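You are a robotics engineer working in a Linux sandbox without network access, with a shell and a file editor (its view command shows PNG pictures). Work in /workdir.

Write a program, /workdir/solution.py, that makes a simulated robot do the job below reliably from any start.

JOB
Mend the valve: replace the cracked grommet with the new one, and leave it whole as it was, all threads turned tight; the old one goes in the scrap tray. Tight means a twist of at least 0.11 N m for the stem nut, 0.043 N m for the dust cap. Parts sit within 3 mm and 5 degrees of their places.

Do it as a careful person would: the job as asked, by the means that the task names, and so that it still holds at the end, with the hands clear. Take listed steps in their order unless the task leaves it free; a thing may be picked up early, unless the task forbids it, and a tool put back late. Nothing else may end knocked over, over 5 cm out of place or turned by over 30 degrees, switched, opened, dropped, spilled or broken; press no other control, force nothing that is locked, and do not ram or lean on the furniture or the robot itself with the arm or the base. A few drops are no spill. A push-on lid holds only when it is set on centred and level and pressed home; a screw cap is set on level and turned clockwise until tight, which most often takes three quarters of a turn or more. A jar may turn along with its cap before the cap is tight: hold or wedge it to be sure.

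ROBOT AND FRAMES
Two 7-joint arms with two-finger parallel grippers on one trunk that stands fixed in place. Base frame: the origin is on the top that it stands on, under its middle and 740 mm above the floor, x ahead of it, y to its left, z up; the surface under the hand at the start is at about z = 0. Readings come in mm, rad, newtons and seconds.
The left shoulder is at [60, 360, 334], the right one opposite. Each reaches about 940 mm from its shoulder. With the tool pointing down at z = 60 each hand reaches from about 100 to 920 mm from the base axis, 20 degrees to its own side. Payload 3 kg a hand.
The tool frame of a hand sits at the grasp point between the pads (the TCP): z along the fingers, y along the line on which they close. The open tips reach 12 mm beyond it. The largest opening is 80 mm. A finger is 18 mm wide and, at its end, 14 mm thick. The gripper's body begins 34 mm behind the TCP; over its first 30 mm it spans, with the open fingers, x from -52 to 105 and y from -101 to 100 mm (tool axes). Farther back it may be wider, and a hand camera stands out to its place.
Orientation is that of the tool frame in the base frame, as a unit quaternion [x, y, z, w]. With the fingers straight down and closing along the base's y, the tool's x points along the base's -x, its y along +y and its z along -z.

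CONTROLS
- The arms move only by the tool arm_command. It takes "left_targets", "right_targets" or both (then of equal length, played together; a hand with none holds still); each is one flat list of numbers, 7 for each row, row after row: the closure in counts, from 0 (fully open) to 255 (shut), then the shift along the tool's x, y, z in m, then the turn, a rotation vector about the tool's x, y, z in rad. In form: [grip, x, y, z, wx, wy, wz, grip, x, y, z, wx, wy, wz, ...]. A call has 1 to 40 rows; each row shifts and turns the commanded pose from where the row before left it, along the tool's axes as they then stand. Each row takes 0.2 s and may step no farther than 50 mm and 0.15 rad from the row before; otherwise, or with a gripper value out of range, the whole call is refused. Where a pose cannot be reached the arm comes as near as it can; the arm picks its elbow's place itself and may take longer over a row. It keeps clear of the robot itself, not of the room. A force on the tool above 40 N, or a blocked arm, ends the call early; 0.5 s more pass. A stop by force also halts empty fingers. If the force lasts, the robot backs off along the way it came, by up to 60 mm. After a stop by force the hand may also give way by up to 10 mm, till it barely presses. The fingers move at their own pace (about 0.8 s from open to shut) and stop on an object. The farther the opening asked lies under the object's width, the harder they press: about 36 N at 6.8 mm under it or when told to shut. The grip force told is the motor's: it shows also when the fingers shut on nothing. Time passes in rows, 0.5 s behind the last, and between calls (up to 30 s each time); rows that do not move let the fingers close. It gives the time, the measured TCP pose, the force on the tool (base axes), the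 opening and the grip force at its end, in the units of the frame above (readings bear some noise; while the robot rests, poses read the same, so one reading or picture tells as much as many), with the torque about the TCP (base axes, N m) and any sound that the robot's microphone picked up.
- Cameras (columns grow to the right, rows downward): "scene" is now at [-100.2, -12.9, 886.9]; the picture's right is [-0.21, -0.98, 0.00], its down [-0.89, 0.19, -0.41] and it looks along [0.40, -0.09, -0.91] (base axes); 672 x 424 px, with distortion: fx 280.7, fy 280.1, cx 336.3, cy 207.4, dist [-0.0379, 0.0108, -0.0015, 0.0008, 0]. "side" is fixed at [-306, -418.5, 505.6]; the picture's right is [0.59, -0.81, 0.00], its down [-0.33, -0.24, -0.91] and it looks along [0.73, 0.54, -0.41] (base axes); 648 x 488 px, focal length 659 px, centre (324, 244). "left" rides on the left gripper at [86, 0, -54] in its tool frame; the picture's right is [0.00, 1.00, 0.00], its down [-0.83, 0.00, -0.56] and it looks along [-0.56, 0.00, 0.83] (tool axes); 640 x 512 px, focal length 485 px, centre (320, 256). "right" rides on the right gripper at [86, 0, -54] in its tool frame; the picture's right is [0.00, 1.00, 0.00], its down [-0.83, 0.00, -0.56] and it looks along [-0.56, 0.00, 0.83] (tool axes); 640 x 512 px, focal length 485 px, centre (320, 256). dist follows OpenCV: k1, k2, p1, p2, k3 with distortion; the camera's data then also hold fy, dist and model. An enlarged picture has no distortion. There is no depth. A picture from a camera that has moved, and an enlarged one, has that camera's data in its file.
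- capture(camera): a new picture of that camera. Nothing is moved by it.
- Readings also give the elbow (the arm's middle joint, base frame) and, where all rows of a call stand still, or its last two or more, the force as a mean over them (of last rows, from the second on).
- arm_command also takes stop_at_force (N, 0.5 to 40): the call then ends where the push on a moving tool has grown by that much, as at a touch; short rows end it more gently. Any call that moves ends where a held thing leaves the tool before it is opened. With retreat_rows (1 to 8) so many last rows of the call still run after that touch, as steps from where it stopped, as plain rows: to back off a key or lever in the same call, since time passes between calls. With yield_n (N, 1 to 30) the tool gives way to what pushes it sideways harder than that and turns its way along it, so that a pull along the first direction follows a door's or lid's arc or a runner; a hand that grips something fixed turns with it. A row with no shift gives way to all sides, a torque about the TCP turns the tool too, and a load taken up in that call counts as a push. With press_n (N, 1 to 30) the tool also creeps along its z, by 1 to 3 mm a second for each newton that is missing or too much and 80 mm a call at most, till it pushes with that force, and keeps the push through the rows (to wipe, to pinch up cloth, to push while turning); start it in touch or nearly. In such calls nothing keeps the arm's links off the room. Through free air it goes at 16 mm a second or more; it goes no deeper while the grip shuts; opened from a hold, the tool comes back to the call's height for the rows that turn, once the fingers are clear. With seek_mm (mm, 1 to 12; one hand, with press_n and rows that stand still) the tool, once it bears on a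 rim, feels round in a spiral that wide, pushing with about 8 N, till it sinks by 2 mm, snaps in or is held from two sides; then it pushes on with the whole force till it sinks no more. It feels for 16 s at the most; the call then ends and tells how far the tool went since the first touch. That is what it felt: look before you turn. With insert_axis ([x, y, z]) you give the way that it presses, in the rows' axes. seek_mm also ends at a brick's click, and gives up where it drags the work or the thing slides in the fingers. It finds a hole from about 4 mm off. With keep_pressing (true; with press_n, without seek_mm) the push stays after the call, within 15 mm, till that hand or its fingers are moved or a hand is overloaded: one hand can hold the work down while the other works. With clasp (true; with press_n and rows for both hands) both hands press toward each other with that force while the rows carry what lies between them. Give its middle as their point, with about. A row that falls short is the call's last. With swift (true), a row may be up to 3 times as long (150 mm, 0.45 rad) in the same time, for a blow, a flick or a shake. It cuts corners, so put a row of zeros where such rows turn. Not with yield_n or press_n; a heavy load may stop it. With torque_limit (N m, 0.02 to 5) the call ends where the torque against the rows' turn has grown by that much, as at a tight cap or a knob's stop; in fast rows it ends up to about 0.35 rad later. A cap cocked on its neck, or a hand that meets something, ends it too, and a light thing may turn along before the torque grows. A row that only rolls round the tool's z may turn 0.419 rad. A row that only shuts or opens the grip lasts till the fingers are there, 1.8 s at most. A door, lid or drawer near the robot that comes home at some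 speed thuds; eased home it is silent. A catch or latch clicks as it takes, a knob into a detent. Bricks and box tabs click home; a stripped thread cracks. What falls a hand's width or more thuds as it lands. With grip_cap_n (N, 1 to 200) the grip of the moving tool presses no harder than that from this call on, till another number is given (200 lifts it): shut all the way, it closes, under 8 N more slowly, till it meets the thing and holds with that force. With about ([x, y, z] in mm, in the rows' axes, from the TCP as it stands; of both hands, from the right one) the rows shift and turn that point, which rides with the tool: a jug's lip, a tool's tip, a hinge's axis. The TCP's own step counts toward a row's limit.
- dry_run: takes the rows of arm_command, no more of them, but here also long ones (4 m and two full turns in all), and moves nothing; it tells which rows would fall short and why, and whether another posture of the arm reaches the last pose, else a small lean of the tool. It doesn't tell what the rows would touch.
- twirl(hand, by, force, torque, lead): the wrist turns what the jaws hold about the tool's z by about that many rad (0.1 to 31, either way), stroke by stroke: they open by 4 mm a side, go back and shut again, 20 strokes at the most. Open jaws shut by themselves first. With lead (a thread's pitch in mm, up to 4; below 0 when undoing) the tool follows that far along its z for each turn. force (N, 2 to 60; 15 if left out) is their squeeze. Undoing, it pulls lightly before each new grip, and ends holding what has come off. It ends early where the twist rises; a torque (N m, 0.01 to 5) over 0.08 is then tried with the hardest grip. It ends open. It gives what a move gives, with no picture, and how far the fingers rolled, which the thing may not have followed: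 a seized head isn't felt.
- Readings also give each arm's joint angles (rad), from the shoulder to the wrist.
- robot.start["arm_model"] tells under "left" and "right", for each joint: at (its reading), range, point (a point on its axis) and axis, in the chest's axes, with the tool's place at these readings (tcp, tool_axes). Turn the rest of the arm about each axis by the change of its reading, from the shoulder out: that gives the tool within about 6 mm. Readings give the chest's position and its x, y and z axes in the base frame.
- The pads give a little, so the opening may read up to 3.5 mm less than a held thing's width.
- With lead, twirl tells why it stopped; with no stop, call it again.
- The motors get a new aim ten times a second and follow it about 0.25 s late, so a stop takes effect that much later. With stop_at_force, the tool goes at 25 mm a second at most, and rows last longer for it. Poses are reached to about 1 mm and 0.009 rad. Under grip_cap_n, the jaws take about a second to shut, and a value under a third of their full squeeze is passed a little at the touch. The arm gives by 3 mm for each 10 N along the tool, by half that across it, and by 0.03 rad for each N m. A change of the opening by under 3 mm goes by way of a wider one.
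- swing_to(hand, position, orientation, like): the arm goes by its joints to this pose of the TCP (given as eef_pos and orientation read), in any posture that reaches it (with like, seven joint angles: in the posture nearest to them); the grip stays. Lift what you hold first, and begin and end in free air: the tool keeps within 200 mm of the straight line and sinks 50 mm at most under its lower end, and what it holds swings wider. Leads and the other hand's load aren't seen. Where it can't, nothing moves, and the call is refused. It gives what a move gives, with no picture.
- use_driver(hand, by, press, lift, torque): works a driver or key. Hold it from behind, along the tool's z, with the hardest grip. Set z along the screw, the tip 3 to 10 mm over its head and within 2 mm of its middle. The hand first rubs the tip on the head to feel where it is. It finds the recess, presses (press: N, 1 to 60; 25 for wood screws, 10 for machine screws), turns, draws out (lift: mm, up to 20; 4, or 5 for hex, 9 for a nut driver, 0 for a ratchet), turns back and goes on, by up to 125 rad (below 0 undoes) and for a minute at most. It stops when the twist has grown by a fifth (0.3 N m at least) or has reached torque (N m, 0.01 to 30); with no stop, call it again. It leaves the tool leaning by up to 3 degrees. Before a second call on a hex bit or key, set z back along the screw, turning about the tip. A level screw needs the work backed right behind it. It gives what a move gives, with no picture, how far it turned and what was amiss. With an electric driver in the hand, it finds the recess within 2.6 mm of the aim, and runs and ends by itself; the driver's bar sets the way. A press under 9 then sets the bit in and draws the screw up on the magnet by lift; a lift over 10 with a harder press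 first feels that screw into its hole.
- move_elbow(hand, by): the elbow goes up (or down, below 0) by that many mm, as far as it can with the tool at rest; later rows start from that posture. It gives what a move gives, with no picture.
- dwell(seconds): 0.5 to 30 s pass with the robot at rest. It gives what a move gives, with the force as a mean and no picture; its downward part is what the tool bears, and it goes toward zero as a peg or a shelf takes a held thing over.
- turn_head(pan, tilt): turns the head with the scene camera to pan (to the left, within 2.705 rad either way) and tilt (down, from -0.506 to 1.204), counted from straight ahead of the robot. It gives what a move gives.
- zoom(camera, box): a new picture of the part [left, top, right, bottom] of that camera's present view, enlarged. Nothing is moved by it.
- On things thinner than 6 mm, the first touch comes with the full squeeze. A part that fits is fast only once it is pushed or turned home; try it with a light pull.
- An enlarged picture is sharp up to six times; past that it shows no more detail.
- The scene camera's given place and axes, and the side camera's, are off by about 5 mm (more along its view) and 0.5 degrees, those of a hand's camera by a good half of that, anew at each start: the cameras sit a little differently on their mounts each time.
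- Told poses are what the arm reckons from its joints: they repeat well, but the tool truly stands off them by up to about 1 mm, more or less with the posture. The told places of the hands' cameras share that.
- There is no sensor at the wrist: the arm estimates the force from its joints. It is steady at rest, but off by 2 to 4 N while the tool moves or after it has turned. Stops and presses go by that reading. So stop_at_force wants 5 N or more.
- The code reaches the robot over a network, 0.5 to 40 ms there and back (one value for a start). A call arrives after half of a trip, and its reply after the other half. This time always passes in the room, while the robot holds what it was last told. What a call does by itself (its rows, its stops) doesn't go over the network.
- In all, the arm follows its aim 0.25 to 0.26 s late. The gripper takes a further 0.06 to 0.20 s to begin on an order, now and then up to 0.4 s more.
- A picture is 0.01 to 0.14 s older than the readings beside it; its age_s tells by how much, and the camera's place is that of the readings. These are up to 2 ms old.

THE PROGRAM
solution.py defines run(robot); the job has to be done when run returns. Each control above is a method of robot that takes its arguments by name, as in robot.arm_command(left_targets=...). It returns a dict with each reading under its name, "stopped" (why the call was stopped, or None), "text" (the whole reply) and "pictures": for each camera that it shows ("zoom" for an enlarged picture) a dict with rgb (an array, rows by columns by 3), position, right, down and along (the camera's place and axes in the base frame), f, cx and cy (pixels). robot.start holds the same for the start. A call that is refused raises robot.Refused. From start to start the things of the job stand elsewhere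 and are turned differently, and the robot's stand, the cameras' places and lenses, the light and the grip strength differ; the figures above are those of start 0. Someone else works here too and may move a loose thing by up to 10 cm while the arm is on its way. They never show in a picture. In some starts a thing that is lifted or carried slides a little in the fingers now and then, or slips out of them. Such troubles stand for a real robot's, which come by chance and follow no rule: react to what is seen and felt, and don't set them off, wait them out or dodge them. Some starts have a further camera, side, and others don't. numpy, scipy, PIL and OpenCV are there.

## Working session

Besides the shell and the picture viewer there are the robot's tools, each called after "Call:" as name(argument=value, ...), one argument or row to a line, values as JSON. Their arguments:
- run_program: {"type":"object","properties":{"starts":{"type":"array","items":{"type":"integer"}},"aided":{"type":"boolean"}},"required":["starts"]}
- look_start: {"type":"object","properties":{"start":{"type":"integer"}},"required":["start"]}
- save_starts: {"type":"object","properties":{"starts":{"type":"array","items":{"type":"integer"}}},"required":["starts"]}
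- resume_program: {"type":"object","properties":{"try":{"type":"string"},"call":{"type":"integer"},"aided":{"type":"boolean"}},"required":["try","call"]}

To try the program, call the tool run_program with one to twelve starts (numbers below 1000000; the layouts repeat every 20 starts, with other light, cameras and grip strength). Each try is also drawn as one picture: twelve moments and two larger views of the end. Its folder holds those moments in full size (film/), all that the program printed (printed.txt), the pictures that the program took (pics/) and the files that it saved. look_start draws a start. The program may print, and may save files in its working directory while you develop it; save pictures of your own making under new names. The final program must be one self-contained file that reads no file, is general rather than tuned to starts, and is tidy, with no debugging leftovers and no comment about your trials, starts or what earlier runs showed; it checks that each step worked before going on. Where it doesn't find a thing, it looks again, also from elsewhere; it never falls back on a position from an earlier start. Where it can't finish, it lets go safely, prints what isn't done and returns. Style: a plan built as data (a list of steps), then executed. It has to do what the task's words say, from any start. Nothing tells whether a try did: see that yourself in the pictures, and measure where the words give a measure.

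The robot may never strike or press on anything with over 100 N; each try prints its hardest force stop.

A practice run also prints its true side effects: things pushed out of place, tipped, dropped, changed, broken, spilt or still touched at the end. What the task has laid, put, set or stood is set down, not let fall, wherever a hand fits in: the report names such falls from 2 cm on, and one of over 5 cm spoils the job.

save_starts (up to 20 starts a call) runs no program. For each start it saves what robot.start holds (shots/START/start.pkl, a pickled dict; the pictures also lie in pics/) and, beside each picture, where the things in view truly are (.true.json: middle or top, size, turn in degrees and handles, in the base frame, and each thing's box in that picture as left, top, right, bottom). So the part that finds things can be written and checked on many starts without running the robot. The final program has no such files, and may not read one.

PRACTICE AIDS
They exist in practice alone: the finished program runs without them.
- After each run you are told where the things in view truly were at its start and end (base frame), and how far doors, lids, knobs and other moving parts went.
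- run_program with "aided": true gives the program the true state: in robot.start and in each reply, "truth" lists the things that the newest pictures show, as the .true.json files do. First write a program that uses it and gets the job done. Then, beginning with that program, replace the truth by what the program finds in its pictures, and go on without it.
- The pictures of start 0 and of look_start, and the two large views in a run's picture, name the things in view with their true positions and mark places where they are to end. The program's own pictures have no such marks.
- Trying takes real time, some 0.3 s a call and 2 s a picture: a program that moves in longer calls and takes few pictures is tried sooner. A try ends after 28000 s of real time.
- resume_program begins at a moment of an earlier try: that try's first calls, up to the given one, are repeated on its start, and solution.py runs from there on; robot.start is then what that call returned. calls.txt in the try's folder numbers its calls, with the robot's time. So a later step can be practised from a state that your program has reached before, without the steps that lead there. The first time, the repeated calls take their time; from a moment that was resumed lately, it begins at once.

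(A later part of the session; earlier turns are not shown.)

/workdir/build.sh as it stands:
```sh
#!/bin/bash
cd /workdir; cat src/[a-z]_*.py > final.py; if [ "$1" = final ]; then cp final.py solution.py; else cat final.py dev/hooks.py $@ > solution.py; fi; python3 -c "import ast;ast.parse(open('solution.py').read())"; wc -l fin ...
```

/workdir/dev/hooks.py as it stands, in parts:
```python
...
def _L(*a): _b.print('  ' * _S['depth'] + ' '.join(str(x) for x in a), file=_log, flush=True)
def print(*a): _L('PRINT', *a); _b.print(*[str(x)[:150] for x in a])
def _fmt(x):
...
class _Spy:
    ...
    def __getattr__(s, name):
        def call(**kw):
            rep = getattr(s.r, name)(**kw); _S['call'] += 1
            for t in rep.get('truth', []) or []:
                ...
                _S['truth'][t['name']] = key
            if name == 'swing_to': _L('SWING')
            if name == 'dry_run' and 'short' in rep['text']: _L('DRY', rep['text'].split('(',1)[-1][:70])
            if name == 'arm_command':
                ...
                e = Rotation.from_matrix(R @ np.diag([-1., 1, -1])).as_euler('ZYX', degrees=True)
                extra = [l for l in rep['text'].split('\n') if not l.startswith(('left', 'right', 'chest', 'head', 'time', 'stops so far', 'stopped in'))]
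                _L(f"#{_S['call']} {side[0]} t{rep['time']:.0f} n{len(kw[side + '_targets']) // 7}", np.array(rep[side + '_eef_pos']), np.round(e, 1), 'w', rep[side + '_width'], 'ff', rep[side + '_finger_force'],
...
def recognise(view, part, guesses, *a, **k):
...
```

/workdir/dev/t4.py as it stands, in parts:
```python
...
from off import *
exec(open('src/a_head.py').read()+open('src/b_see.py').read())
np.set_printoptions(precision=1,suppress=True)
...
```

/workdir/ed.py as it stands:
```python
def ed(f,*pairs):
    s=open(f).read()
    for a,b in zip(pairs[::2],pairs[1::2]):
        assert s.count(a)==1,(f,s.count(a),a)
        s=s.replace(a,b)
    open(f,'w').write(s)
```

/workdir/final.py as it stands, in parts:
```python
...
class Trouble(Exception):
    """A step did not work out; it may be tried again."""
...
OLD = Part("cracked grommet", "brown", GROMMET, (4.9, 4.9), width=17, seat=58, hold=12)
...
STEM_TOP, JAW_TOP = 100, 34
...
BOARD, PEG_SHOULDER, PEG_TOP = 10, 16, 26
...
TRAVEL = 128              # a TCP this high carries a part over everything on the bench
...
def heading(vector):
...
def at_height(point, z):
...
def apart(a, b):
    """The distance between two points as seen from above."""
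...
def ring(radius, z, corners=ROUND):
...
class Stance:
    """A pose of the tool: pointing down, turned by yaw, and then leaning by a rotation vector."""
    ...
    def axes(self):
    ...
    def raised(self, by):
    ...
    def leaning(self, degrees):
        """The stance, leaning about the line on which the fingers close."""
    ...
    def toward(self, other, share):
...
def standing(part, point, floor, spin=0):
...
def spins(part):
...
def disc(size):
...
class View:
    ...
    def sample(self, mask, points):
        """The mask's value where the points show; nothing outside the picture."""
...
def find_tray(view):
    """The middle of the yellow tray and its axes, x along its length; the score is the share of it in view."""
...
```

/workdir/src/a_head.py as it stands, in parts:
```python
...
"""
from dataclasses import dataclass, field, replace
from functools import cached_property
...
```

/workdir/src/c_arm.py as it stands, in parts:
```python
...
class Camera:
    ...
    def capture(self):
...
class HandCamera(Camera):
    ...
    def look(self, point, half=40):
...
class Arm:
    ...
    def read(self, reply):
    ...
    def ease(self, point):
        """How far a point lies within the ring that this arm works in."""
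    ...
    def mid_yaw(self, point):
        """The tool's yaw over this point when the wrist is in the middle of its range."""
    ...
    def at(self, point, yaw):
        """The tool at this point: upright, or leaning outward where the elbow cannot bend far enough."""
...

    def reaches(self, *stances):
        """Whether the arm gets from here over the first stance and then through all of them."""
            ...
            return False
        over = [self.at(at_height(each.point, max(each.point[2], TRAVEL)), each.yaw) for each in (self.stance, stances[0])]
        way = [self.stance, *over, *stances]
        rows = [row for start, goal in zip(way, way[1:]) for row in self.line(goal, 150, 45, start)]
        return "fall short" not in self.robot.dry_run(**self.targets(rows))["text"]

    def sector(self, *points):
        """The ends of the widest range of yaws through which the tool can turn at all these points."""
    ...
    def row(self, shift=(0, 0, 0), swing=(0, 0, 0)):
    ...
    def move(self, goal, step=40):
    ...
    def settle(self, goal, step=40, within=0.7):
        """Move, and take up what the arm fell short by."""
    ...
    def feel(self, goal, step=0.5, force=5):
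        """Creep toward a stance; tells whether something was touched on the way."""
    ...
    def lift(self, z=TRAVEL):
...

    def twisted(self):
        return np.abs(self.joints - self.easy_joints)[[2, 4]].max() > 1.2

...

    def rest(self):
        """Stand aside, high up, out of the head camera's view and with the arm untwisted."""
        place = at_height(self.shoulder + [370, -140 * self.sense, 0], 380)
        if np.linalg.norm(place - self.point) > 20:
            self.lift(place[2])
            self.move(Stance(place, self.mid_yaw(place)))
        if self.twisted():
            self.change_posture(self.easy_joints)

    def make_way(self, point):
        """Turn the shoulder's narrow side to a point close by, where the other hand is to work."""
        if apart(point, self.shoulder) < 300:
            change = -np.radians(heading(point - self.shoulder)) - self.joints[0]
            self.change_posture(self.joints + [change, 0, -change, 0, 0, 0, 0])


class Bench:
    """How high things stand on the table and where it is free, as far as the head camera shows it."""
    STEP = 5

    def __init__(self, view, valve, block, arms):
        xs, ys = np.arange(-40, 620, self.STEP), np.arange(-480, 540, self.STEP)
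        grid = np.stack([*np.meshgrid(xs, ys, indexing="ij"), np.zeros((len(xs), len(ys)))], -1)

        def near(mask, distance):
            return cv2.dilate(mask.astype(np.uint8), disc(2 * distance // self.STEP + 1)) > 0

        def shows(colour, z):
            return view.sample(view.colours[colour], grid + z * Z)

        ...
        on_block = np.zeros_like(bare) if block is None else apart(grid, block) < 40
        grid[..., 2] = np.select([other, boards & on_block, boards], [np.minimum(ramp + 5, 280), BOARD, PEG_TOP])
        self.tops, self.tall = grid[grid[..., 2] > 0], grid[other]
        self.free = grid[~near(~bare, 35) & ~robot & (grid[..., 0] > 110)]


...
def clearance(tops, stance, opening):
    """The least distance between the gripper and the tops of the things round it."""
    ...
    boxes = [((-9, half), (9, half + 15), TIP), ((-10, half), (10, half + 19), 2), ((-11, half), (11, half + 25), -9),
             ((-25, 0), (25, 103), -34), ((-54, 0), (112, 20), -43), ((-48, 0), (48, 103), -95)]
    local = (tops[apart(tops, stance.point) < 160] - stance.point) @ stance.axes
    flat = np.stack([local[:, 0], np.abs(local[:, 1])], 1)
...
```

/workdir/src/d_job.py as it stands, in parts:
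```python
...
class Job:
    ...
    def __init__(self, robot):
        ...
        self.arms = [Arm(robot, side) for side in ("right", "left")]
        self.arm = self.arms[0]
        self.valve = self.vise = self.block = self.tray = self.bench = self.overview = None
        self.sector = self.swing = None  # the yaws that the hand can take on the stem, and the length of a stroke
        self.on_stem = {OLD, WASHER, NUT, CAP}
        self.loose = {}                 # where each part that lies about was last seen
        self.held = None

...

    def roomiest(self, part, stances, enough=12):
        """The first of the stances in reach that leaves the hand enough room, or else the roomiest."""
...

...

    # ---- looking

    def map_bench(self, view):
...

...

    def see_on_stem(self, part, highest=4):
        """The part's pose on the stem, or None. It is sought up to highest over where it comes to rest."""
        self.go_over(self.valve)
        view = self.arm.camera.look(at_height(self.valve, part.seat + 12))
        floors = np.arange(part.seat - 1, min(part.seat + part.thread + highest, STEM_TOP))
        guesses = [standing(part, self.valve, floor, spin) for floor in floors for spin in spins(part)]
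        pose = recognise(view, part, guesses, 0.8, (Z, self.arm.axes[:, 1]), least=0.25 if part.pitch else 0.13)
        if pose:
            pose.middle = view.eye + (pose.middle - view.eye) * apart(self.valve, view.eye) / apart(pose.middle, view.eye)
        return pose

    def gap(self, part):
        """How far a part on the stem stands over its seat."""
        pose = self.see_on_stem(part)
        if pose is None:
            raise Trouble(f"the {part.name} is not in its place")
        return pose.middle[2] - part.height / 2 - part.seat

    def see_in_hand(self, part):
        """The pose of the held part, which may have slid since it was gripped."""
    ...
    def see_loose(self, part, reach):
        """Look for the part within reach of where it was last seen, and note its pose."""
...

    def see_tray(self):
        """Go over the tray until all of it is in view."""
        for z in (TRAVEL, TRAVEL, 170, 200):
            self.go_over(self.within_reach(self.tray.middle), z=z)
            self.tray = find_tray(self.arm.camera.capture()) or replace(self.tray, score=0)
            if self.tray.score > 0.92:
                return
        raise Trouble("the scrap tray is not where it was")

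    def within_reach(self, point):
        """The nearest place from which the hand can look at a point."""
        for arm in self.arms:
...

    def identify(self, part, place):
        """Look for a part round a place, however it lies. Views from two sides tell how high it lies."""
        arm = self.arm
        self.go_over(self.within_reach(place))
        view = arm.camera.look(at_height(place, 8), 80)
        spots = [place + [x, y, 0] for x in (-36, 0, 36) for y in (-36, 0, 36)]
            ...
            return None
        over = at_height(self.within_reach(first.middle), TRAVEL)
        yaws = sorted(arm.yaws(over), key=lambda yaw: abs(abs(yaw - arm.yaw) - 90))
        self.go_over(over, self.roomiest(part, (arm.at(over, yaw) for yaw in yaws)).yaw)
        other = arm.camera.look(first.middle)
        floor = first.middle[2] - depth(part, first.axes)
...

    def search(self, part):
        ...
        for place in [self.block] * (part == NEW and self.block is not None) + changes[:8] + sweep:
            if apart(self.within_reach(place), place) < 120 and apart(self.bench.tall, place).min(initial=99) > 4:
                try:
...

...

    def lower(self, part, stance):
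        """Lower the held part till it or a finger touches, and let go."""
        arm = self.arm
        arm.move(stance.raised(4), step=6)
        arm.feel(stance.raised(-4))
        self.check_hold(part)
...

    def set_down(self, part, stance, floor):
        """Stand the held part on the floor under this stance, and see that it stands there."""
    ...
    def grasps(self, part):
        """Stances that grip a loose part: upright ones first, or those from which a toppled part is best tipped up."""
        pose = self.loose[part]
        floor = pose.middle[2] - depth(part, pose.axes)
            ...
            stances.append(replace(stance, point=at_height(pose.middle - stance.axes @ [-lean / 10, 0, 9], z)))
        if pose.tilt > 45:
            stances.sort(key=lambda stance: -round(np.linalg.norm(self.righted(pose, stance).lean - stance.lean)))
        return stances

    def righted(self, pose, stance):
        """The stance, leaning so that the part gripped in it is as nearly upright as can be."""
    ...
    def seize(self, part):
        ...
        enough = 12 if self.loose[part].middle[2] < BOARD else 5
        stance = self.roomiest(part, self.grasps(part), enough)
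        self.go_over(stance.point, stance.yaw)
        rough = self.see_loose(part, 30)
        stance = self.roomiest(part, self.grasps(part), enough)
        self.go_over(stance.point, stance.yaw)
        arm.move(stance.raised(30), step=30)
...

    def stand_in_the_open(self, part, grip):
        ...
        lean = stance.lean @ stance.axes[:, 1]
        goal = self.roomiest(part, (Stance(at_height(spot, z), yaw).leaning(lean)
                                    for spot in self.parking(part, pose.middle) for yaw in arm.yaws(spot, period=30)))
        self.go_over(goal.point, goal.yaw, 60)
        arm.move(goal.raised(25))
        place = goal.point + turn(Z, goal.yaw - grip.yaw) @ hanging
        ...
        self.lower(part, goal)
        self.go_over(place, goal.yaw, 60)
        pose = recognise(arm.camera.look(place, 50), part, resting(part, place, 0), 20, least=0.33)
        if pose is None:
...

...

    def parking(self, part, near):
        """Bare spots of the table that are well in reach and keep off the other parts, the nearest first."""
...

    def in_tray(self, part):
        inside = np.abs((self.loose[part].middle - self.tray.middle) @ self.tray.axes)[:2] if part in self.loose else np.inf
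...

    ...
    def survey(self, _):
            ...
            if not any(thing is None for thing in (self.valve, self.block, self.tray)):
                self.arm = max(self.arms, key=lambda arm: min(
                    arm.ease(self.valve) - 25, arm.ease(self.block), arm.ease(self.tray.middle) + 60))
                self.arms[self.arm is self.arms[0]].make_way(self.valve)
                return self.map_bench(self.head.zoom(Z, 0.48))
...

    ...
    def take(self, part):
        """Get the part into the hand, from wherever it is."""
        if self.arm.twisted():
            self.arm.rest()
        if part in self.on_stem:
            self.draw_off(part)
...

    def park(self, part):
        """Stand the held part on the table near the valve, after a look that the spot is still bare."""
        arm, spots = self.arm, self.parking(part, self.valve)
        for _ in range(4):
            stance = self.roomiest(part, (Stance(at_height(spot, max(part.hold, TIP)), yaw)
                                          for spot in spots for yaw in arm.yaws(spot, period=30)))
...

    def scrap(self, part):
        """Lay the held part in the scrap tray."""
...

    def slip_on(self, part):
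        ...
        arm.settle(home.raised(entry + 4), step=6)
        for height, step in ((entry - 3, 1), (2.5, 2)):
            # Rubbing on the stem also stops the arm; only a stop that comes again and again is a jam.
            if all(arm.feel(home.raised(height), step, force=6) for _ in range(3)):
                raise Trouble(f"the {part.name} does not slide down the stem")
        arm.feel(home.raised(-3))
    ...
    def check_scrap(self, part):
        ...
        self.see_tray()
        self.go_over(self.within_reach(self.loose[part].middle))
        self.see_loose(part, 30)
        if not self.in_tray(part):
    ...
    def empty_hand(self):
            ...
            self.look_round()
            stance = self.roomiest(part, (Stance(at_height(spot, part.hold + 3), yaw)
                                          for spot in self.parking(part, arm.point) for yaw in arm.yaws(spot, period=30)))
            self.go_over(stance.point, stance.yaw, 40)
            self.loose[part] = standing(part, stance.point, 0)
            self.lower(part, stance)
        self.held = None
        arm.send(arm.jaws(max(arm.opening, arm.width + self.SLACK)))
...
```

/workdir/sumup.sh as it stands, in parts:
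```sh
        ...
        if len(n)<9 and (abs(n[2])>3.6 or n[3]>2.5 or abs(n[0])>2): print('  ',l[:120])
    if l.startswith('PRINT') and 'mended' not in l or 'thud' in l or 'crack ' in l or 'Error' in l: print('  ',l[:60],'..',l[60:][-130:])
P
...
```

```bash
cd /workdir && python3 - <<'P'
from ed import ed
s=open('src/c_arm.py').read()
a=s.index('    def twisted(self'); b=s.index('class Bench')
s=s[:a]+'''    def rest(self):
        """Stand aside, high up and out of the head camera's view."""
        place = at_height(self.shoulder + [370, -140 * self.sense, 0], 380)
        if np.linalg.norm(place - self.point) > 20:
            self.lift(place[2])
            self.move(Stance(place, self.mid_yaw(place)))

    def swivel(self, angle):
        """Turn the shoulder against the upper arm (rad), in steps so small that the tool stays where it is."""
        count = int(abs(angle) / 0.35) + 1
        pose = {"position": self.point.tolist(), "orientation": Rotation.from_matrix(self.axes).as_quat().tolist()}
        for _ in range(count):
            like = self.joints + np.array([1, 0, -1, 0, 0, 0, 0]) * angle / count
            self.read(self.robot.swing_to(hand=self.side, like=like.tolist(), **pose))

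    def untwist(self):
        """Undo the twist that gathers in the upper arm as it goes to and fro."""
        if abs(self.joints[2]) > 0.3:
            self.lift(170)
            self.swivel(self.joints[2])

    def make_way(self, point):
        """Turn the shoulder's narrow side to a point close by, where the other hand is to work."""
        if apart(point, self.shoulder) < 300:
            self.swivel(-np.radians(heading(point - self.shoulder)) - self.joints[0])


'''+s[b:]
open('src/c_arm.py','w').write(s)
ed('src/c_arm.py', '((-48, 0), (48, 103), -95)]', '((-48, 0), (48, 103), -95), ((-80, 0), (80, 80), -130)]', 'stance.point) < 160]', 'stance.point) < 300]',
'''        grid[..., 2] = np.select([other, boards & on_block, boards], [np.minimum(ramp + 5, 280), BOARD, PEG_TOP])
        self.tops, self.tall = grid[grid[..., 2] > 0], grid[other]
''', '''        tall = cv2.dilate(np.minimum(ramp, 280) * other, disc(3))
        grid[..., 2] = np.maximum(tall, np.select([boards & on_block, boards], [BOARD, PEG_TOP]))
        self.tops, self.tall = grid[grid[..., 2] > 0], grid[tall > 0]
''', '''        self.free = grid[~near(~bare, 35) & ~robot & (grid[..., 0] > 110)]
''', '''        free = ~near(~bare, 35) & ~robot & (grid[..., 0] > 110)
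        self.free = grid[free]
        self.cramped = (near(tall > 60, 120) * 60 + near(robot, 50) * 60)[free]
''')
s=open('src/d_job.py').read()
a=s.index('    def roomiest(self'); b=s.index('    # ---- looking')
s=s[:a]+'''    def roomiest(self, part, *choices, enough=12):
        """A stance in reach, from the first choice that has one: its first with enough room, or else its roomiest."""
        arm, tops = self.arm, self.tops(but=part)
        for stances in choices:
            tight = []
            for stance in stances:
                way_down = [stance, stance.raised(30).toward(arm.over(stance), 0.5), arm.over(stance)]
                room = min(clearance(tops, each, part.width + self.SLACK) for each in way_down)
                if room >= enough and arm.reaches(stance):
                    return stance
                if 2 < room < enough:
                    tight.append((room, stance))
            for _, stance in sorted(tight, key=lambda each: -round(each[0]))[:60]:
                if arm.reaches(stance):
                    return stance
        raise Trouble(f"there is no room for the hand at the {part.name}")

    def go_over(self, point, yaw, z=TRAVEL):
        """Take the hand over a point, by a way that is high enough to pass all that is tall."""
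        arm, point = self.arm, at_height(point, z)
        if apart(point, arm.point) > 25 or abs(yaw - arm.yaw) > 10:
            for level in (max(z, TRAVEL, arm.point[2]), 200, 300):
                start, goal = Stance(at_height(arm.point, level), arm.yaw), Stance(at_height(point, level), yaw)
                if all(clearance(self.bench.tall, start.toward(goal, share), 30) > 10 for share in np.linspace(0, 1, 20)):
                    break
            arm.lift(level)
            arm.move(arm.at(goal.point, yaw))
            if not self.held:
                arm.untwist()
        if np.linalg.norm(point - arm.point) > 2 or abs(yaw - arm.yaw) > 1:
            arm.settle(arm.at(point, yaw), within=2)

    def go_to_see(self, part, place, z=TRAVEL, aside=0):
        """Take the hand to where its camera shows a place, turned by about aside from how it stands."""
        arm = self.arm
        yaws = sorted(arm.yaws(place), key=lambda yaw: abs(abs(yaw - arm.yaw) - aside))
        stances = (arm.at(at_height(place + back * Stance(place, yaw).axes[:, 0], z), yaw)
                   for yaw, back in product(yaws, (25, 60)))
        stance = self.roomiest(part, stances)
        self.go_over(stance.point, stance.yaw, z)

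'''+s[b:]
a=s.index('    def see_on_stem(self'); b=s.index('    def gap(self')
s=s[:a]+'''    def see_on_stem(self, part, highest=4):
        """The part's pose on the stem, or None. It is sought up to highest over where its thread takes.

        Heights count from the first look, at which the part still sat home.
        """
        floors = np.arange(part.seat - 2, min(part.seat + part.thread + highest, STEM_TOP))
        guesses = [standing(part, self.valve, floor, spin) for floor, spin in product(floors, spins(part))]
        for aside in (0, -0.5, 0.5):
            self.go_over(self.valve, self.sector.mean() + aside * self.swing)
            view = self.arm.camera.look(at_height(self.valve, part.seat + 12))
            pose = recognise(view, part, guesses, 0.8, (Z, self.arm.axes[:, 1]), least=0.25 if part.pitch else 0.13)
            if pose:
                ray = pose.middle - view.eye
                seen = view.eye + ray * apart(self.valve, view.eye) / apart(pose.middle, view.eye)
                floor = part.seat + seen[2] - self.home.setdefault(part.seat, seen[2])
                return standing(part, self.valve, floor, pose.spin)
        return None

'''+s[b:]
a=s.index('    def see_tray(self'); b=s.index('    def identify(self')
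s=s[:a]+'''    def see_tray(self):
        """Go over the tray until all of it is in view."""
        for z, aside in ((170, 0), (170, 0), (220, 90)):
            self.go_to_see(OLD, self.tray.middle, z, aside)
            tray = find_tray(self.arm.camera.capture())
            self.tray = tray or self.tray
            if tray and tray.score > 0.92:
                return
        raise Trouble("the scrap tray is not where it was")

'''+s[b:]
open('src/d_job.py','w').write(s)
ed('src/c_arm.py', '''        over = [self.at(at_height(each.point, max(each.point[2], TRAVEL)), each.yaw) for each in (self.stance, stances[0])]
        way = [self.stance, *over, *stances]
''', '''        way = [self.stance, self.over(self.stance), self.over(stances[0]), *stances]
''', '''    def reaches(self''', '''    def over(self, stance):
        return self.at(at_height(stance.point, max(stance.point[2], TRAVEL)), stance.yaw)

    def reaches(self''')
ed('src/d_job.py', '''        self.go_over(self.within_reach(place))
''', '''        self.go_to_see(part, place)
''', '''        over = at_height(self.within_reach(first.middle), TRAVEL)
        yaws = sorted(arm.yaws(over), key=lambda yaw: abs(abs(yaw - arm.yaw) - 90))
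        self.go_over(over, self.roomiest(part, (arm.at(over, yaw) for yaw in yaws)).yaw)
''', '''        self.go_to_see(part, first.middle, aside=90)
''', '''if apart(self.within_reach(place), place) < 120 and apart(''', 'if apart(', '''        self.go_over(self.within_reach(self.loose[part].middle))
''', '''        self.go_to_see(part, self.loose[part].middle)
''', '''        if self.arm.twisted():
            self.arm.rest()
''', '', '''        self.loose = {}  ''', '''        self.home = {}                  # for each seat: how high the hand's camera saw its part at first
        self.loose = {}  ''', '''        """Stances that grip a loose part: upright ones first, or those from which a toppled part is best tipped up."""
''', '''        """Choices of stances that grip a loose part: the least leaning first, or those that tip it up the farthest."""
''', '''        if pose.tilt > 45:
            stances.sort(key=lambda stance: -round(np.linalg.norm(self.righted(pose, stance).lean - stance.lean)))
        return stances
''', '''
        def rank(stance):
            gain = np.linalg.norm(self.righted(pose, stance).lean - stance.lean)
            return round(-gain if pose.tilt > 45 else np.linalg.norm(stance.lean))

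        return [list(choice) for _, choice in groupby(sorted(stances, key=rank), rank)]
''', '''        stance = self.roomiest(part, self.grasps(part), enough)
        self.go_over(stance.point, stance.yaw)
        rough = self.see_loose(part, 30)
        stance = self.roomiest(part, self.grasps(part), enough)
''', '''        stance = self.roomiest(part, *self.grasps(part), enough=enough)
        self.go_over(stance.point, stance.yaw)
        rough = self.see_loose(part, 30)
        stance = self.roomiest(part, *self.grasps(part), enough=enough)
''', '''        goal = self.roomiest(part, (Stance(at_height(spot, z), yaw).leaning(lean)
                                    for spot in self.parking(part, pose.middle) for yaw in arm.yaws(spot, period=30)))
        self.go_over(goal.point, goal.yaw, 60)
''', '''        goal = self.go_to_bare_spot(part, pose.middle, z, lean)
''', '''        self.go_over(place, goal.yaw, 60)
''', '''        self.go_to_see(part, place)
''', '''            stance = self.roomiest(part, (Stance(at_height(spot, part.hold + 3), yaw)
                                          for spot in self.parking(part, arm.point) for yaw in arm.yaws(spot, period=30)))
            self.go_over(stance.point, stance.yaw, 40)
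            self.loose[part] = standing(part, stance.point, 0)
            self.lower(part, stance)
''', '''            stance = self.go_to_bare_spot(part, self.valve, part.hold)
            self.loose[part] = standing(part, stance.point, 0)
            arm.move(stance.raised(25))
            self.lower(part, stance, unsure=12)
''', '''    def lower(self, part, stance):''', '''    def lower(self, part, stance, unsure=4):''', '''        arm.move(stance.raised(4), step=6)
''', '''        arm.move(stance.raised(unsure), step=6)
''', '''            if all(arm.feel(home.raised(height), step, force=6) for _ in range(3)):
''', '''            if all(arm.feel(home.raised(height), step, force) for force in forces):
''', '''        for height, step in ((entry - 3, 1), (2.5, 2)):
''', '''        for height, step, forces in ((entry - 4, 1, (6, 6)), (2.5, 2, (8, 10, 10, 10))):
''')
s=open('src/d_job.py').read()
a=s.index('    def parking(self'); b=s.index('    def in_tray')
s=s[:a]+s[b:]
a=s.index('    def park(self'); b=s.index('    def scrap(self')
s=s[:a]+'''    def park(self, part):
        """Stand the held part on the table near the valve."""
        self.set_down(part, self.go_to_bare_spot(part, self.valve, part.hold), 0)

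'''+s[b:]
s=s.replace('''    # ---- looking
''','''    def go_to_bare_spot(self, part, near, z, lean=0):
        """Go over a roomy spot of the table and see that it is still bare; gives the stance down there."""
        arm, spots = self.arm, self.bench.free
        spots = spots[np.argsort(apart(spots, near) + self.bench.cramped)][::7]
        taken = [pose.middle for other, pose in self.loose.items() if other != part]
        for _ in range(4):
            good = (spot for spot in spots if arm.ease(spot) > 30 and all(apart(spot, other) > 55 for other in taken))
            stance = self.roomiest(part, (Stance(at_height(spot, z), yaw).leaning(lean)
                                          for spot in islice(good, 300) for yaw in arm.yaws(spot, period=30)))
            self.go_over(stance.point, stance.yaw)
            view = arm.camera.capture()
            if all(view.sample(view.bare, at_height(stance.point, 0) + ring(radius, 0)).all() for radius in (5, 15, 25)):
                return stance
            taken.append(stance.point)
        raise Trouble(f"there is no bare spot for the {part.name}")

    # ---- looking
''')
open('src/d_job.py','w').write(s)
ed('dev/hooks.py', "'stops so far', ", "'stops so far', ", "if name == 'swing_to': _L('SWING')", "if name == 'swing_to': _L('SWING', np.array(rep[kw['hand'] + '_joint angles']) - kw['like'], np.array(rep[kw['hand'] + '_eef_pos']) - kw['position'], rep['stopped'])")
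P
./build.sh
```

```text
1257 final.py
```

Call:
run_program(
  starts=[9,12,13,15,16,18,19,37],
  aided=true,
)

```text
start 9: the program ran to its end; ended at 601 s after 475 calls; force stops 0; side effects: none; picture: runs/026_start9/film.png
truly, at the start (base frame, mm): new grommet middle [200.0, -28.0, 20.0], turned -88.0 degrees; seat washer middle [200.0, 100.0, 68.0], turned -90.0 degrees; stem nut middle [200.0, 100.0, 78.0], turned -90.0 degrees; dust cap middle [200.0, 100.0, 97.0], turned -90.0 degrees; cracked grommet middle [200.0, 100.0, 62.0], turned -90.0 degrees; scrap top [220.0, -160.0, 4.0], turned -90.0 degrees; leaflet middle [397.0, 226.0, 133.0], turned -85.0 degrees; torch middle [510.0, -440.0, 22.0], turned -65.0 degrees; peg stand middle [200.0, 300.0, 13.0], turned -90.0 degrees
truly, at the end (base frame, mm): new grommet middle [200.0, 100.0, 62.0], turned -90.0 degrees; seat washer middle [200.0, 100.0, 68.0], turned 149.0 degrees; stem nut middle [200.0, 100.0, 78.0], turned -153.0 degrees; dust cap middle [200.0, 100.0, 97.0], turned -89.0 degrees; cracked grommet middle [238.0, -163.0, 8.0], turned -23.0 degrees; scrap top [220.0, -160.0, 4.0], turned -90.0 degrees; oil can middle [530.0, 651.0, 93.0], turned -70.0 degrees; torch middle [510.0, -440.0, 22.0], turned -65.0 degrees; leaflet middle [397.0, 226.0, 133.0], turned -85.0 degrees
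The valve is mended.

start 12: the program ran to its end; ended at 590 s after 500 calls; force stops 0; side effects: none; picture: runs/026_start12/film.png
truly, at the start (base frame, mm): new grommet middle [270.0, -31.0, 20.0], turned -119.0 degrees; seat washer middle [250.0, 100.0, 68.0], turned -90.0 degrees; stem nut middle [250.0, 100.0, 78.0], turned -90.0 degrees; dust cap middle [250.0, 100.0, 97.0], turned -90.0 degrees; cracked grommet middle [250.0, 100.0, 62.0], turned -90.0 degrees; scrap top [270.0, -160.0, 4.0], turned -90.0 degrees; leaflet middle [508.0, 112.0, 133.0], turned -106.0 degrees; scrap tray middle [270.0, -160.0, 14.0], turned -90.0 degrees; round peg block middle [270.0, -31.0, 13.0], turned -119.0 degrees; torch middle [560.0, -440.0, 22.0], turned -65.0 degrees; peg stand middle [250.0, 300.0, 13.0], turned -90.0 degrees
truly, at the end (base frame, mm): new grommet middle [250.0, 100.0, 62.0], turned -120.0 degrees; seat washer middle [250.0, 100.0, 68.0], turned -91.0 degrees; stem nut middle [250.0, 100.0, 78.0], turned 89.0 degrees; dust cap middle [250.0, 100.0, 97.0], turned -103.0 degrees; cracked grommet middle [289.0, -161.0, 8.0], turned -22.0 degrees; scrap top [270.0, -160.0, 4.0], turned -90.0 degrees; torch middle [560.0, -440.0, 22.0], turned -65.0 degrees; oil can middle [580.0, 651.0, 93.0], turned -70.0 degrees
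The valve is mended.

start 13: the program ran to its end; ended at 590 s after 471 calls; force stops 0; side effects: none; picture: runs/026_start13/film.png
truly, at the start (base frame, mm): new grommet middle [282.0, -27.0, 20.0], turned -83.0 degrees; seat washer middle [300.0, 100.0, 68.0], turned -90.0 degrees; stem nut middle [300.0, 100.0, 78.0], turned -90.0 degrees; dust cap middle [300.0, 100.0, 97.0], turned -90.0 degrees; cracked grommet middle [300.0, 100.0, 62.0], turned -90.0 degrees; scrap top [262.0, -122.0, 4.0], turned 7.0 degrees; leaflet middle [547.0, 4.0, 133.0], turned -110.0 degrees; peg stand middle [300.0, 300.0, 13.0], turned -90.0 degrees
truly, at the end (base frame, mm): new grommet middle [300.0, 100.0, 62.0], turned -91.0 degrees; seat washer middle [300.0, 100.0, 68.0], turned 20.0 degrees; stem nut middle [300.0, 100.0, 78.0], turned -102.0 degrees; dust cap middle [300.0, 100.0, 97.0], turned 66.0 degrees; cracked grommet middle [264.0, -125.0, 8.0], turned -92.0 degrees; scrap top [262.0, -122.0, 4.0], turned 7.0 degrees; torch middle [610.0, -440.0, 22.0], turned -65.0 degrees; oil can middle [630.0, 650.0, 93.0], turned -70.0 degrees; peg stand middle [300.0, 300.0, 13.0], turned -90.0 degrees
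The valve is mended.

start 15: the program ran to its end; ended at 585 s after 460 calls; force stops 0; side effects: none; picture: runs/026_start15/film.png
truly, at the start (base frame, mm): new grommet middle [196.0, -21.0, 20.0], turned -99.0 degrees; seat washer middle [250.0, 100.0, 68.0], turned -90.0 degrees; stem nut middle [250.0, 100.0, 78.0], turned -90.0 degrees; dust cap middle [250.0, 100.0, 97.0], turned -90.0 degrees; cracked grommet middle [250.0, 100.0, 62.0], turned -90.0 degrees; scrap top [270.0, -160.0, 4.0], turned -90.0 degrees; leaflet middle [519.0, 145.0, 133.0], turned -78.0 degrees; peg stand middle [250.0, 300.0, 13.0], turned -90.0 degrees; torch middle [560.0, -440.0, 22.0], turned -65.0 degrees; oil can middle [580.0, 650.0, 93.0], turned -70.0 degrees
truly, at the end (base frame, mm): new grommet middle [250.0, 100.0, 62.0], turned -100.0 degrees; seat washer middle [249.0, 100.0, 68.0], turned -152.0 degrees; stem nut middle [250.0, 100.0, 78.0], turned 85.0 degrees; dust cap middle [250.0, 100.0, 97.0], turned -104.0 degrees; cracked grommet middle [289.0, -162.0, 8.0], turned -24.0 degrees; scrap top [270.0, -160.0, 4.0], turned -90.0 degrees; oil can middle [580.0, 650.0, 93.0], turned -70.0 degrees; torch middle [560.0, -440.0, 22.0], turned -65.0 degrees
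The valve is mended.

start 16: the program ran to its end; ended at 540 s after 440 calls; force stops 0; side effects: none; picture: runs/026_start16/film.png
truly, at the start (base frame, mm): new grommet middle [190.0, -141.0, 20.0], turned -80.0 degrees; seat washer middle [250.0, 0.0, 68.0], turned -90.0 degrees; stem nut middle [250.0, 0.0, 78.0], turned -90.0 degrees; dust cap middle [250.0, 0.0, 97.0], turned -90.0 degrees; cracked grommet middle [250.0, 0.0, 62.0], turned -90.0 degrees; scrap top [270.0, -260.0, 4.0], turned -90.0 degrees; leaflet middle [538.0, -25.0, 133.0], turned -97.0 degrees; scrap tray middle [270.0, -260.0, 14.0], turned -90.0 degrees; torch middle [560.0, -540.0, 22.0], turned -65.0 degrees; round peg block middle [190.0, -141.0, 13.0], turned -80.0 degrees; peg stand middle [250.0, 200.0, 13.0], turned -90.0 degrees
truly, at the end (base frame, mm): new grommet middle [250.0, 0.0, 62.0], turned -82.0 degrees; seat washer middle [250.0, 0.0, 68.0], turned -33.0 degrees; stem nut middle [250.0, 0.0, 78.0], turned 44.0 degrees; dust cap middle [250.0, 0.0, 97.0], turned -69.0 degrees; cracked grommet middle [271.0, -257.0, 8.0], turned -133.0 degrees; scrap top [270.0, -260.0, 4.0], turned -90.0 degrees; oil can middle [580.0, 550.0, 93.0], turned -70.0 degrees; torch middle [560.0, -540.0, 22.0], turned -65.0 degrees
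The valve is mended.

start 18: the program ran to its end; ended at 581 s after 471 calls; force stops 1, the hardest at 40 N; side effects: none; picture: runs/026_start18/film.png
truly, at the start (base frame, mm): new grommet middle [222.0, -42.0, 20.0], turned -73.0 degrees; seat washer middle [250.0, 100.0, 68.0], turned -90.0 degrees; stem nut middle [250.0, 100.0, 78.0], turned -90.0 degrees; dust cap middle [250.0, 100.0, 97.0], turned -90.0 degrees; cracked grommet middle [250.0, 100.0, 62.0], turned -90.0 degrees; scrap top [270.0, -160.0, 4.0], turned -90.0 degrees; leaflet middle [473.0, 97.0, 133.0], turned -101.0 degrees; peg stand middle [250.0, 300.0, 13.0], turned -90.0 degrees; torch middle [560.0, -440.0, 22.0], turned -65.0 degrees
truly, at the end (base frame, mm): new grommet middle [250.0, 100.0, 62.0], turned -73.0 degrees; seat washer middle [250.0, 100.0, 68.0], turned -62.0 degrees; stem nut middle [250.0, 100.0, 78.0], turned -154.0 degrees; dust cap middle [250.0, 100.0, 97.0], turned -103.0 degrees; cracked grommet middle [289.0, -161.0, 8.0], turned -23.0 degrees; scrap top [270.0, -160.0, 4.0], turned -90.0 degrees; oil can middle [580.0, 650.0, 93.0], turned -70.0 degrees; torch middle [560.0, -440.0, 22.0], turned -65.0 degrees
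The valve is mended.

start 19: the program ran to its end; ended at 592 s after 472 calls; force stops 0; side effects: none; picture: runs/026_start19/film.png
truly, at the start (base frame, mm): new grommet middle [266.0, -29.0, 20.0], turned -82.0 degrees; seat washer middle [250.0, 100.0, 68.0], turned -90.0 degrees; stem nut middle [250.0, 100.0, 78.0], turned -90.0 degrees; dust cap middle [250.0, 100.0, 97.0], turned -90.0 degrees; cracked grommet middle [250.0, 100.0, 62.0], turned -90.0 degrees; scrap top [270.0, -160.0, 4.0], turned -90.0 degrees; leaflet middle [452.0, 28.0, 133.0], turned -87.0 degrees; oil can middle [580.0, 650.0, 93.0], turned -70.0 degrees; peg stand middle [250.0, 300.0, 13.0], turned -90.0 degrees
truly, at the end (base frame, mm): new grommet middle [250.0, 100.0, 62.0], turned -80.0 degrees; seat washer middle [250.0, 100.0, 68.0], turned -60.0 degrees; stem nut middle [250.0, 100.0, 78.0], turned -151.0 degrees; dust cap middle [250.0, 100.0, 97.0], turned -103.0 degrees; cracked grommet middle [289.0, -162.0, 8.0], turned 156.0 degrees; scrap top [270.0, -160.0, 4.0], turned -90.0 degrees; oil can middle [580.0, 650.0, 93.0], turned -70.0 degrees; torch middle [560.0, -440.0, 22.0], turned -65.0 degrees
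The valve is mended.

start 37: the program ran to its end; ended at 534 s after 491 calls; force stops 0; side effects: none; picture: runs/026_start37/film.png
truly, at the start (base frame, mm): new grommet middle [82.0, 110.0, 20.0], turned -115.0 degrees; seat washer middle [150.0, 200.0, 68.0], turned -90.0 degrees; stem nut middle [150.0, 200.0, 78.0], turned -90.0 degrees; dust cap middle [150.0, 200.0, 97.0], turned -90.0 degrees; cracked grommet middle [150.0, 200.0, 62.0], turned -90.0 degrees; scrap top [170.0, -60.0, 4.0], turned -90.0 degrees; leaflet middle [407.0, 139.0, 133.0], turned -95.0 degrees; oil can middle [480.0, 750.0, 93.0], turned -70.0 degrees; peg stand middle [150.0, 400.0, 13.0], turned -90.0 degrees
truly, at the end (base frame, mm): new grommet middle [82.0, 110.0, 20.0], turned -115.0 degrees; seat washer middle [136.0, 60.0, 2.0], turned -113.0 degrees; stem nut middle [240.0, 101.0, 8.0], turned 160.0 degrees; dust cap middle [175.0, 100.0, 7.0], turned -84.0 degrees; cracked grommet middle [171.0, -61.0, 8.0], turned -58.0 degrees; scrap top [170.0, -60.0, 4.0], turned -90.0 degrees; torch middle [460.0, -340.0, 22.0], turned -65.0 degrees; oil can middle [480.0, 750.0, 93.0], turned -70.0 degrees
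fit the new grommet: it found no way there; nothing moved
fit the new grommet: it found no way there; nothing moved
fit the new grommet: it found no way there; nothing moved
fit the new grommet: it found no way there; nothing moved
fit the new grommet: it found no way there; nothing moved
Not done: fit the new grommet; fit the seat washer; screw the stem nut tight; screw the dust cap tight; see that the cracked grommet is in the tray
```

```bash
cd /workdir; ./sumup.sh 026
```

```text
== runs/026_start12 356 CAL right swings 12
== runs/026_start13 334 CAL right swings 7
== runs/026_start15 317 CAL right swings 11
== runs/026_start16 295 CAL left swings 13
== runs/026_start18 320 CAL right swings 15
   INHAND stem nut [-0.04  0.2  -0.27] tilt 0.1 s 0.40 true (array([-0.01, -1.59, -0.2 ]), 0)
== runs/026_start19 326 CAL right swings 14
== runs/026_start37 255 CAL right swings 32
   PRINT fit the new grommet: it found no way there; nothing mo .. ved
   PRINT fit the new grommet: it found no way there; nothing mo .. ved
   PRINT fit the new grommet: it found no way there; nothing mo .. ved
   PRINT fit the new grommet: it found no way there; nothing mo .. ved
   PRINT fit the new grommet: it found no way there; nothing mo .. ved
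   PRINT Not done: fit the new grommet; fit the seat washer; sc .. rew the stem nut tight; screw the dust cap tight; see that the cracked grommet is in the tray
== runs/026_start9 323 CAL right swings 22
   INHAND cracked grommet [-0.05 -0.02  2.51] tilt 6.7 s 0.38 true (array([0.11, 0.28, 2.19]), 7)
```

```bash
cd /workdir && python3 - <<'P'
import re,glob,numpy as np
A=[]
for f in glob.glob('runs/026*/log.txt'):
    for l in open(f):
        if 'SWING' in l:
            n=[float(x) for x in re.findall(r'-?\d+\.?\d*(?:e[-+]\d+)?',l)];A.append(n)
A=np.abs(np.array(A));print(len(A),A.max(0).round(2),np.percentile(A,80,0).round(2))
P
grep -n -m1 -B16 "PRINT" runs/026_start37/log.txt | sed -E 's/ w [0-9].*T / /' | cut -c1-130; grep -B2 -A2 SWING runs/026_start9/log.txt | sed -E 's/ w [0-9].*T / /' | grep "SWING\|#" | cut -c1-90 | sed -n 8,40p;  grep "swing_to" -B1 runs/026_start9/calls.txt | awk '/swing/{printf "%.1f ", $2-t} {t=$2}'
```

```text
126 [0.2  0.13 0.23 0.02 0.16 0.09 0.15 0.7  0.8  0.7 ] [0.1  0.02 0.11 0.   0.09 0.01 0.06 0.3  0.3  0.3 ]
310-      #283 r t354 n17 [170.9 -61.6  16.3] [150.1   0.    0.1] 0.09 q3 0.0 q4 2.90 STOP stopped in row 11 (right hand): the for
311-      #284 r t355 n1 [170.9 -61.5  17.1] [150.1  -0.1   0.3] 0.04 q3 0.0 q4 2.90   {'cracked grommet': (171, -61, 10, -58, 0)}
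312-      > let_go cracked grommet
313-        #285 r t356 n1 [170.9 -61.5  17. ] [150.1  -0.1   0.3] 0.05 q3 0.0 q4 2.90   {'cracked grommet': (171, -61, 8, -58, 0)
314-        #286 r t357 n3 [170.7 -61.5  42.2] [150.    0.    0.1] -0.05 q3 -0.0 q4 2.93   
315-    > see_loose cracked grommet 8
316-      REC 287 cracked grommet <[170.82 -61.4    8.  ] tilt 0.0 spin 0 s 0.50> true (171, -61, 8, -58, 0)
317-    < see_loose <[170.82 -61.4    8.  ] tilt 0.0 spin 0 s 0.50>
318-> take new grommet
319-  > pick_up new grommet
320-    > seize new grommet
321-      > roomiest new grommet list list list list list
322-      < roomiest [[ 81.66 109.76  28.  ] yaw 165 lean [0. 0. 0.]]
323-      #289 r t359 n4 [170.9 -62.3 128.4] [150.    0.    0.1] -0.03 q3 -0.2 q4 2.98   
324-      #290 r t361 n5 [ 80.5 110.3 127.4] [165.1   0.2   0.1] 0.07 q3 0.8 q4 2.49   
325-      #291 r t362 n2 [ 81.7 109.4 169.2] [164.9   0.    0. ] -0.1 q3 0.9 q4 2.49   
326:PRINT fit the new grommet: it found no way there; nothing moved
    SWING [-0.04  0.01  0.05  0.   -0.04 -0.    0.04] [ 0.  -0.2 -0.1] None
    #41 r t19 n5 [202.8  95.4 200.1] [114.2   0.2   0. ] -0.03 q3 0.1 q4 2.45   {'scrap tr
    #54 r t30 n12 [200.7 100.5 135.2] [-155.5   -0.     0.1] 0.06 q3 0.5 q4 2.46   
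    #55 r t31 n2 [200.3 100.4 170. ] [-155.8   -0.     0.1] -0.1 q3 0.5 q4 2.46   
    SWING [-0.06 -0.01  0.06  0.    0.03 -0.   -0.02] [ 0.1  0.  -0.2] None
    SWING [-0.07 -0.    0.08  0.    0.02  0.   -0.02] [ 0.   0.1 -0.3] None
    #58 r t34 n1 [200.7 100.3 135.5] [-155.8   -0.     0.1] -0.06 q3 0.0 q4 2.46   
        #121 r t100 n12 [199.8 100.3 127.5] [114.3  -0.2   0.4] -0.02 q3 0.4 q4 2.46   
        #122 r t101 n2 [200.  100.7 170. ] [114.2  -0.1  -0.1] -0.15 q3 0.4 q4 2.46   
        SWING [-0.02 -0.01  0.02  0.    0.02  0.   -0.02] [0. 0. 0.] None
        SWING [-0.2  0.   0.2  0.  -0.   0.   0. ] [0. 0. 0.] None
        #125 r t104 n2 [200.2  99.8 127.3] [114.2  -0.1  -0.1] -0.08 q3 0.2 q4 2.47   
        #173 r t205 n9 [200.5 100.3 126.6] [114.    0.4   0.3] -0.19 q3 0.7 q4 2.45   
        #174 r t206 n2 [200.1  99.5 170.3] [114.2  -0.3  -0.1] -0.18 q3 0.8 q4 2.46   
        SWING [-0.12 -0.01  0.12 -0.    0.03  0.   -0.02] [0.2 0.4 0.5] None
        SWING [-0.09 -0.01  0.09  0.    0.03 -0.   -0.02] [0.3 0.4 0.3] None
        SWING [-0.09 -0.01  0.09  0.    0.03  0.   -0.02] [0.2 0.4 0.3] None
        #178 r t210 n2 [200.2  99.9 128.2] [114.2  -0.3   0. ] -0.16 q3 0.3 q4 2.47   
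        #199 r t237 n16 [200.2 100.7 128. ] [114.3  -0.4   0.1] 0.1 q3 0.3 q4 2.46   
        #200 r t238 n2 [199.7 100.5 170.9] [114.1   0.3  -0.2] 0.06 q3 0.4 q4 2.46   
        SWING [-0.01 -0.    0.01  0.    0.02  0.   -0.02] [ 0.1 -0.1 -0.4] None
        SWING [-0.18  0.    0.18  0.   -0.    0.    0.  ] [ 0.1  0.  -0.3] None
        #203 r t241 n2 [199.9 100.  128. ] [114.1   0.   -0.2] 0.16 q3 0.2 q4 2.47   
      #255 r t303 n16 [275.4 -13.2 128. ] [-5.8  0.2 -0. ] -0.16 q3 -0.3 q4 2.70   
      #256 r t304 n2 [276.3 -13.8 170.1] [-5.6 -0.1  0. ] -0.22 q3 -0.3 q4 2.69   
      SWING [ 0.06  0.   -0.05  0.    0.06 -0.   -0.04] [ 0.   0.1 -0.1] None
      #258 r t306 n2 [274.6 -14.4 127.8] [-6.1  0.2 -0.1] -0.04 q3 -0.0 q4 2.71   
      #280 r t334 n16 [199.7 100.2 128.3] [114.5   0.1  -0.1] -0.11 q3 0.4 q4 2.46   
      #281 r t335 n2 [199.5 100.1 170.7] [114.3  -0.1  -0.1] -0.07 q3 0.5 q4 2.46   
      SWING [-0.04 -0.01  0.04 -0.    0.03  0.   -0.02] [-0.1  0.1  0.4] None
      SWING [-0.05 -0.    0.05  0.    0.02  0.   -0.02] [-0.3  0.2  0.3] None
      #284 r t338 n2 [199.8 100.  127.6] [114.3   0.1  -0.1] 0.09 q3 0.1 q4 2.47   
      #371 r t478 n9 [199.6  99.7 127.7] [114.4  -0.2   0.1] -0.13 q3 -0.5 q4 2.46   
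1.2 1.0 1.0 1.0 1.0 1.0 1.2 1.0 1.0 1.2 0.9 1.0 0.9 1.0 1.3 1.0 1.0 1.3 1.2 1.2 1.1 1.0 
```

```bash
cd /workdir && python3 - <<'P'
from ed import ed
ed('src/a_head.py', 'from dataclasses', 'from contextlib import suppress\nfrom dataclasses')
ed('src/c_arm.py', '''        for _ in range(count):
            like = self.joints + np.array([1, 0, -1, 0, 0, 0, 0]) * angle / count
            self.read(self.robot.swing_to(hand=self.side, like=like.tolist(), **pose))
''', '''        with suppress(self.robot.Refused):
            for _ in range(count):
                like = self.joints + np.array([1, 0, -1, 0, 0, 0, 0]) * angle / count
                self.read(self.robot.swing_to(hand=self.side, like=like.tolist(), **pose))
''', '''    def untwist(self):
        """Undo the twist that gathers in the upper arm as it goes to and fro."""
        if abs(self.joints[2]) > 0.3:
            self.lift(170)
            self.swivel(self.joints[2])

''', '')
ed('src/d_job.py', '''            arm.lift(level)
            arm.move(arm.at(goal.point, yaw))
            if not self.held:
                arm.untwist()
''', '''            arm.lift(level)
            self.untwist()
            arm.move(arm.at(goal.point, yaw))
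            self.untwist()
''', '''    def go_over(self''', '''    def untwist(self):
        """Undo the twist that gathers in the upper arm, if the hand is empty and well clear of the robot."""
        arm = self.arm
        if abs(arm.joints[2]) > 0.4 and not self.held and apart([Z, self.idle.shoulder], arm.point).min() > 210:
            arm.lift(180)
            arm.swivel(arm.joints[2])

    def go_over(self''', '''        self.arm = self.arms[0]
''', '''        self.arm, self.idle = self.arms
''', '''                self.arm = max(self.arms, key''', '''                self.idle, self.arm = sorted(self.arms, key''', 'self.arms[self.arm is self.arms[0]].make_way', 'self.idle.make_way')
P
cat > dev/drop.py <<'E'

# ---- drops on purpose
_send, _carry = Arm.send, carry_out
def carry_out(job, step):
    _S.setdefault('rng', np.random.default_rng(int(job.robot.start['pictures']['scene']['rgb'].sum()) + SEED))
    _S['left'] = _S['rng'].uniform(10, 230)
    return _carry(job, step)
def send(self, rows, **o):
    job = _S.get('job')
    if job and job.held and self.opening == 0 and not o and _S.get('left', -1) > 0:
        for k, r in enumerate(rows):
            _S['left'] -= 1000 * np.linalg.norm(r[1:4])
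            if _S['left'] <= 0:
                rows = [list(r) for r in rows + self.row() * 5]
                for r in rows[max(0, k - 1):k + 2]: r[0] = round(255 * (1 - (job.held.width + 4) / 80))
                print('DROP', job.held.name); _S['dropped'] = job.held.name
                break
    return _send(self, rows, **o)
Arm.send = send
_search = Job.search
def search(self, part):
    try: _search(self, part)
    finally: _L('PRINT found', part.name, 'stem' if part in self.on_stem else _fmt(self.loose.get(part)), 'true', _S['truth'].get(part.name), 'valve', np.round(self.valve[:2]))
Job.search = search
_b_print = print
def print(*a): _L('PRINT', *a)
SEED = 0
E
sed -i "s/print('  ',l\[:60\],'..',l\[60:\]\[-130:\])/print('  ',l[6:170] if l[0]=='P' else l[:12]+l[-100:])/; s/ or 'thud' in l//; s/'Error' in l/'Error' in l or 'hardest' in l and not globals().get('h') and (h:=1)/" sumup.sh; ./build.sh dev/drop.py
```

```text
1260 final.py
```

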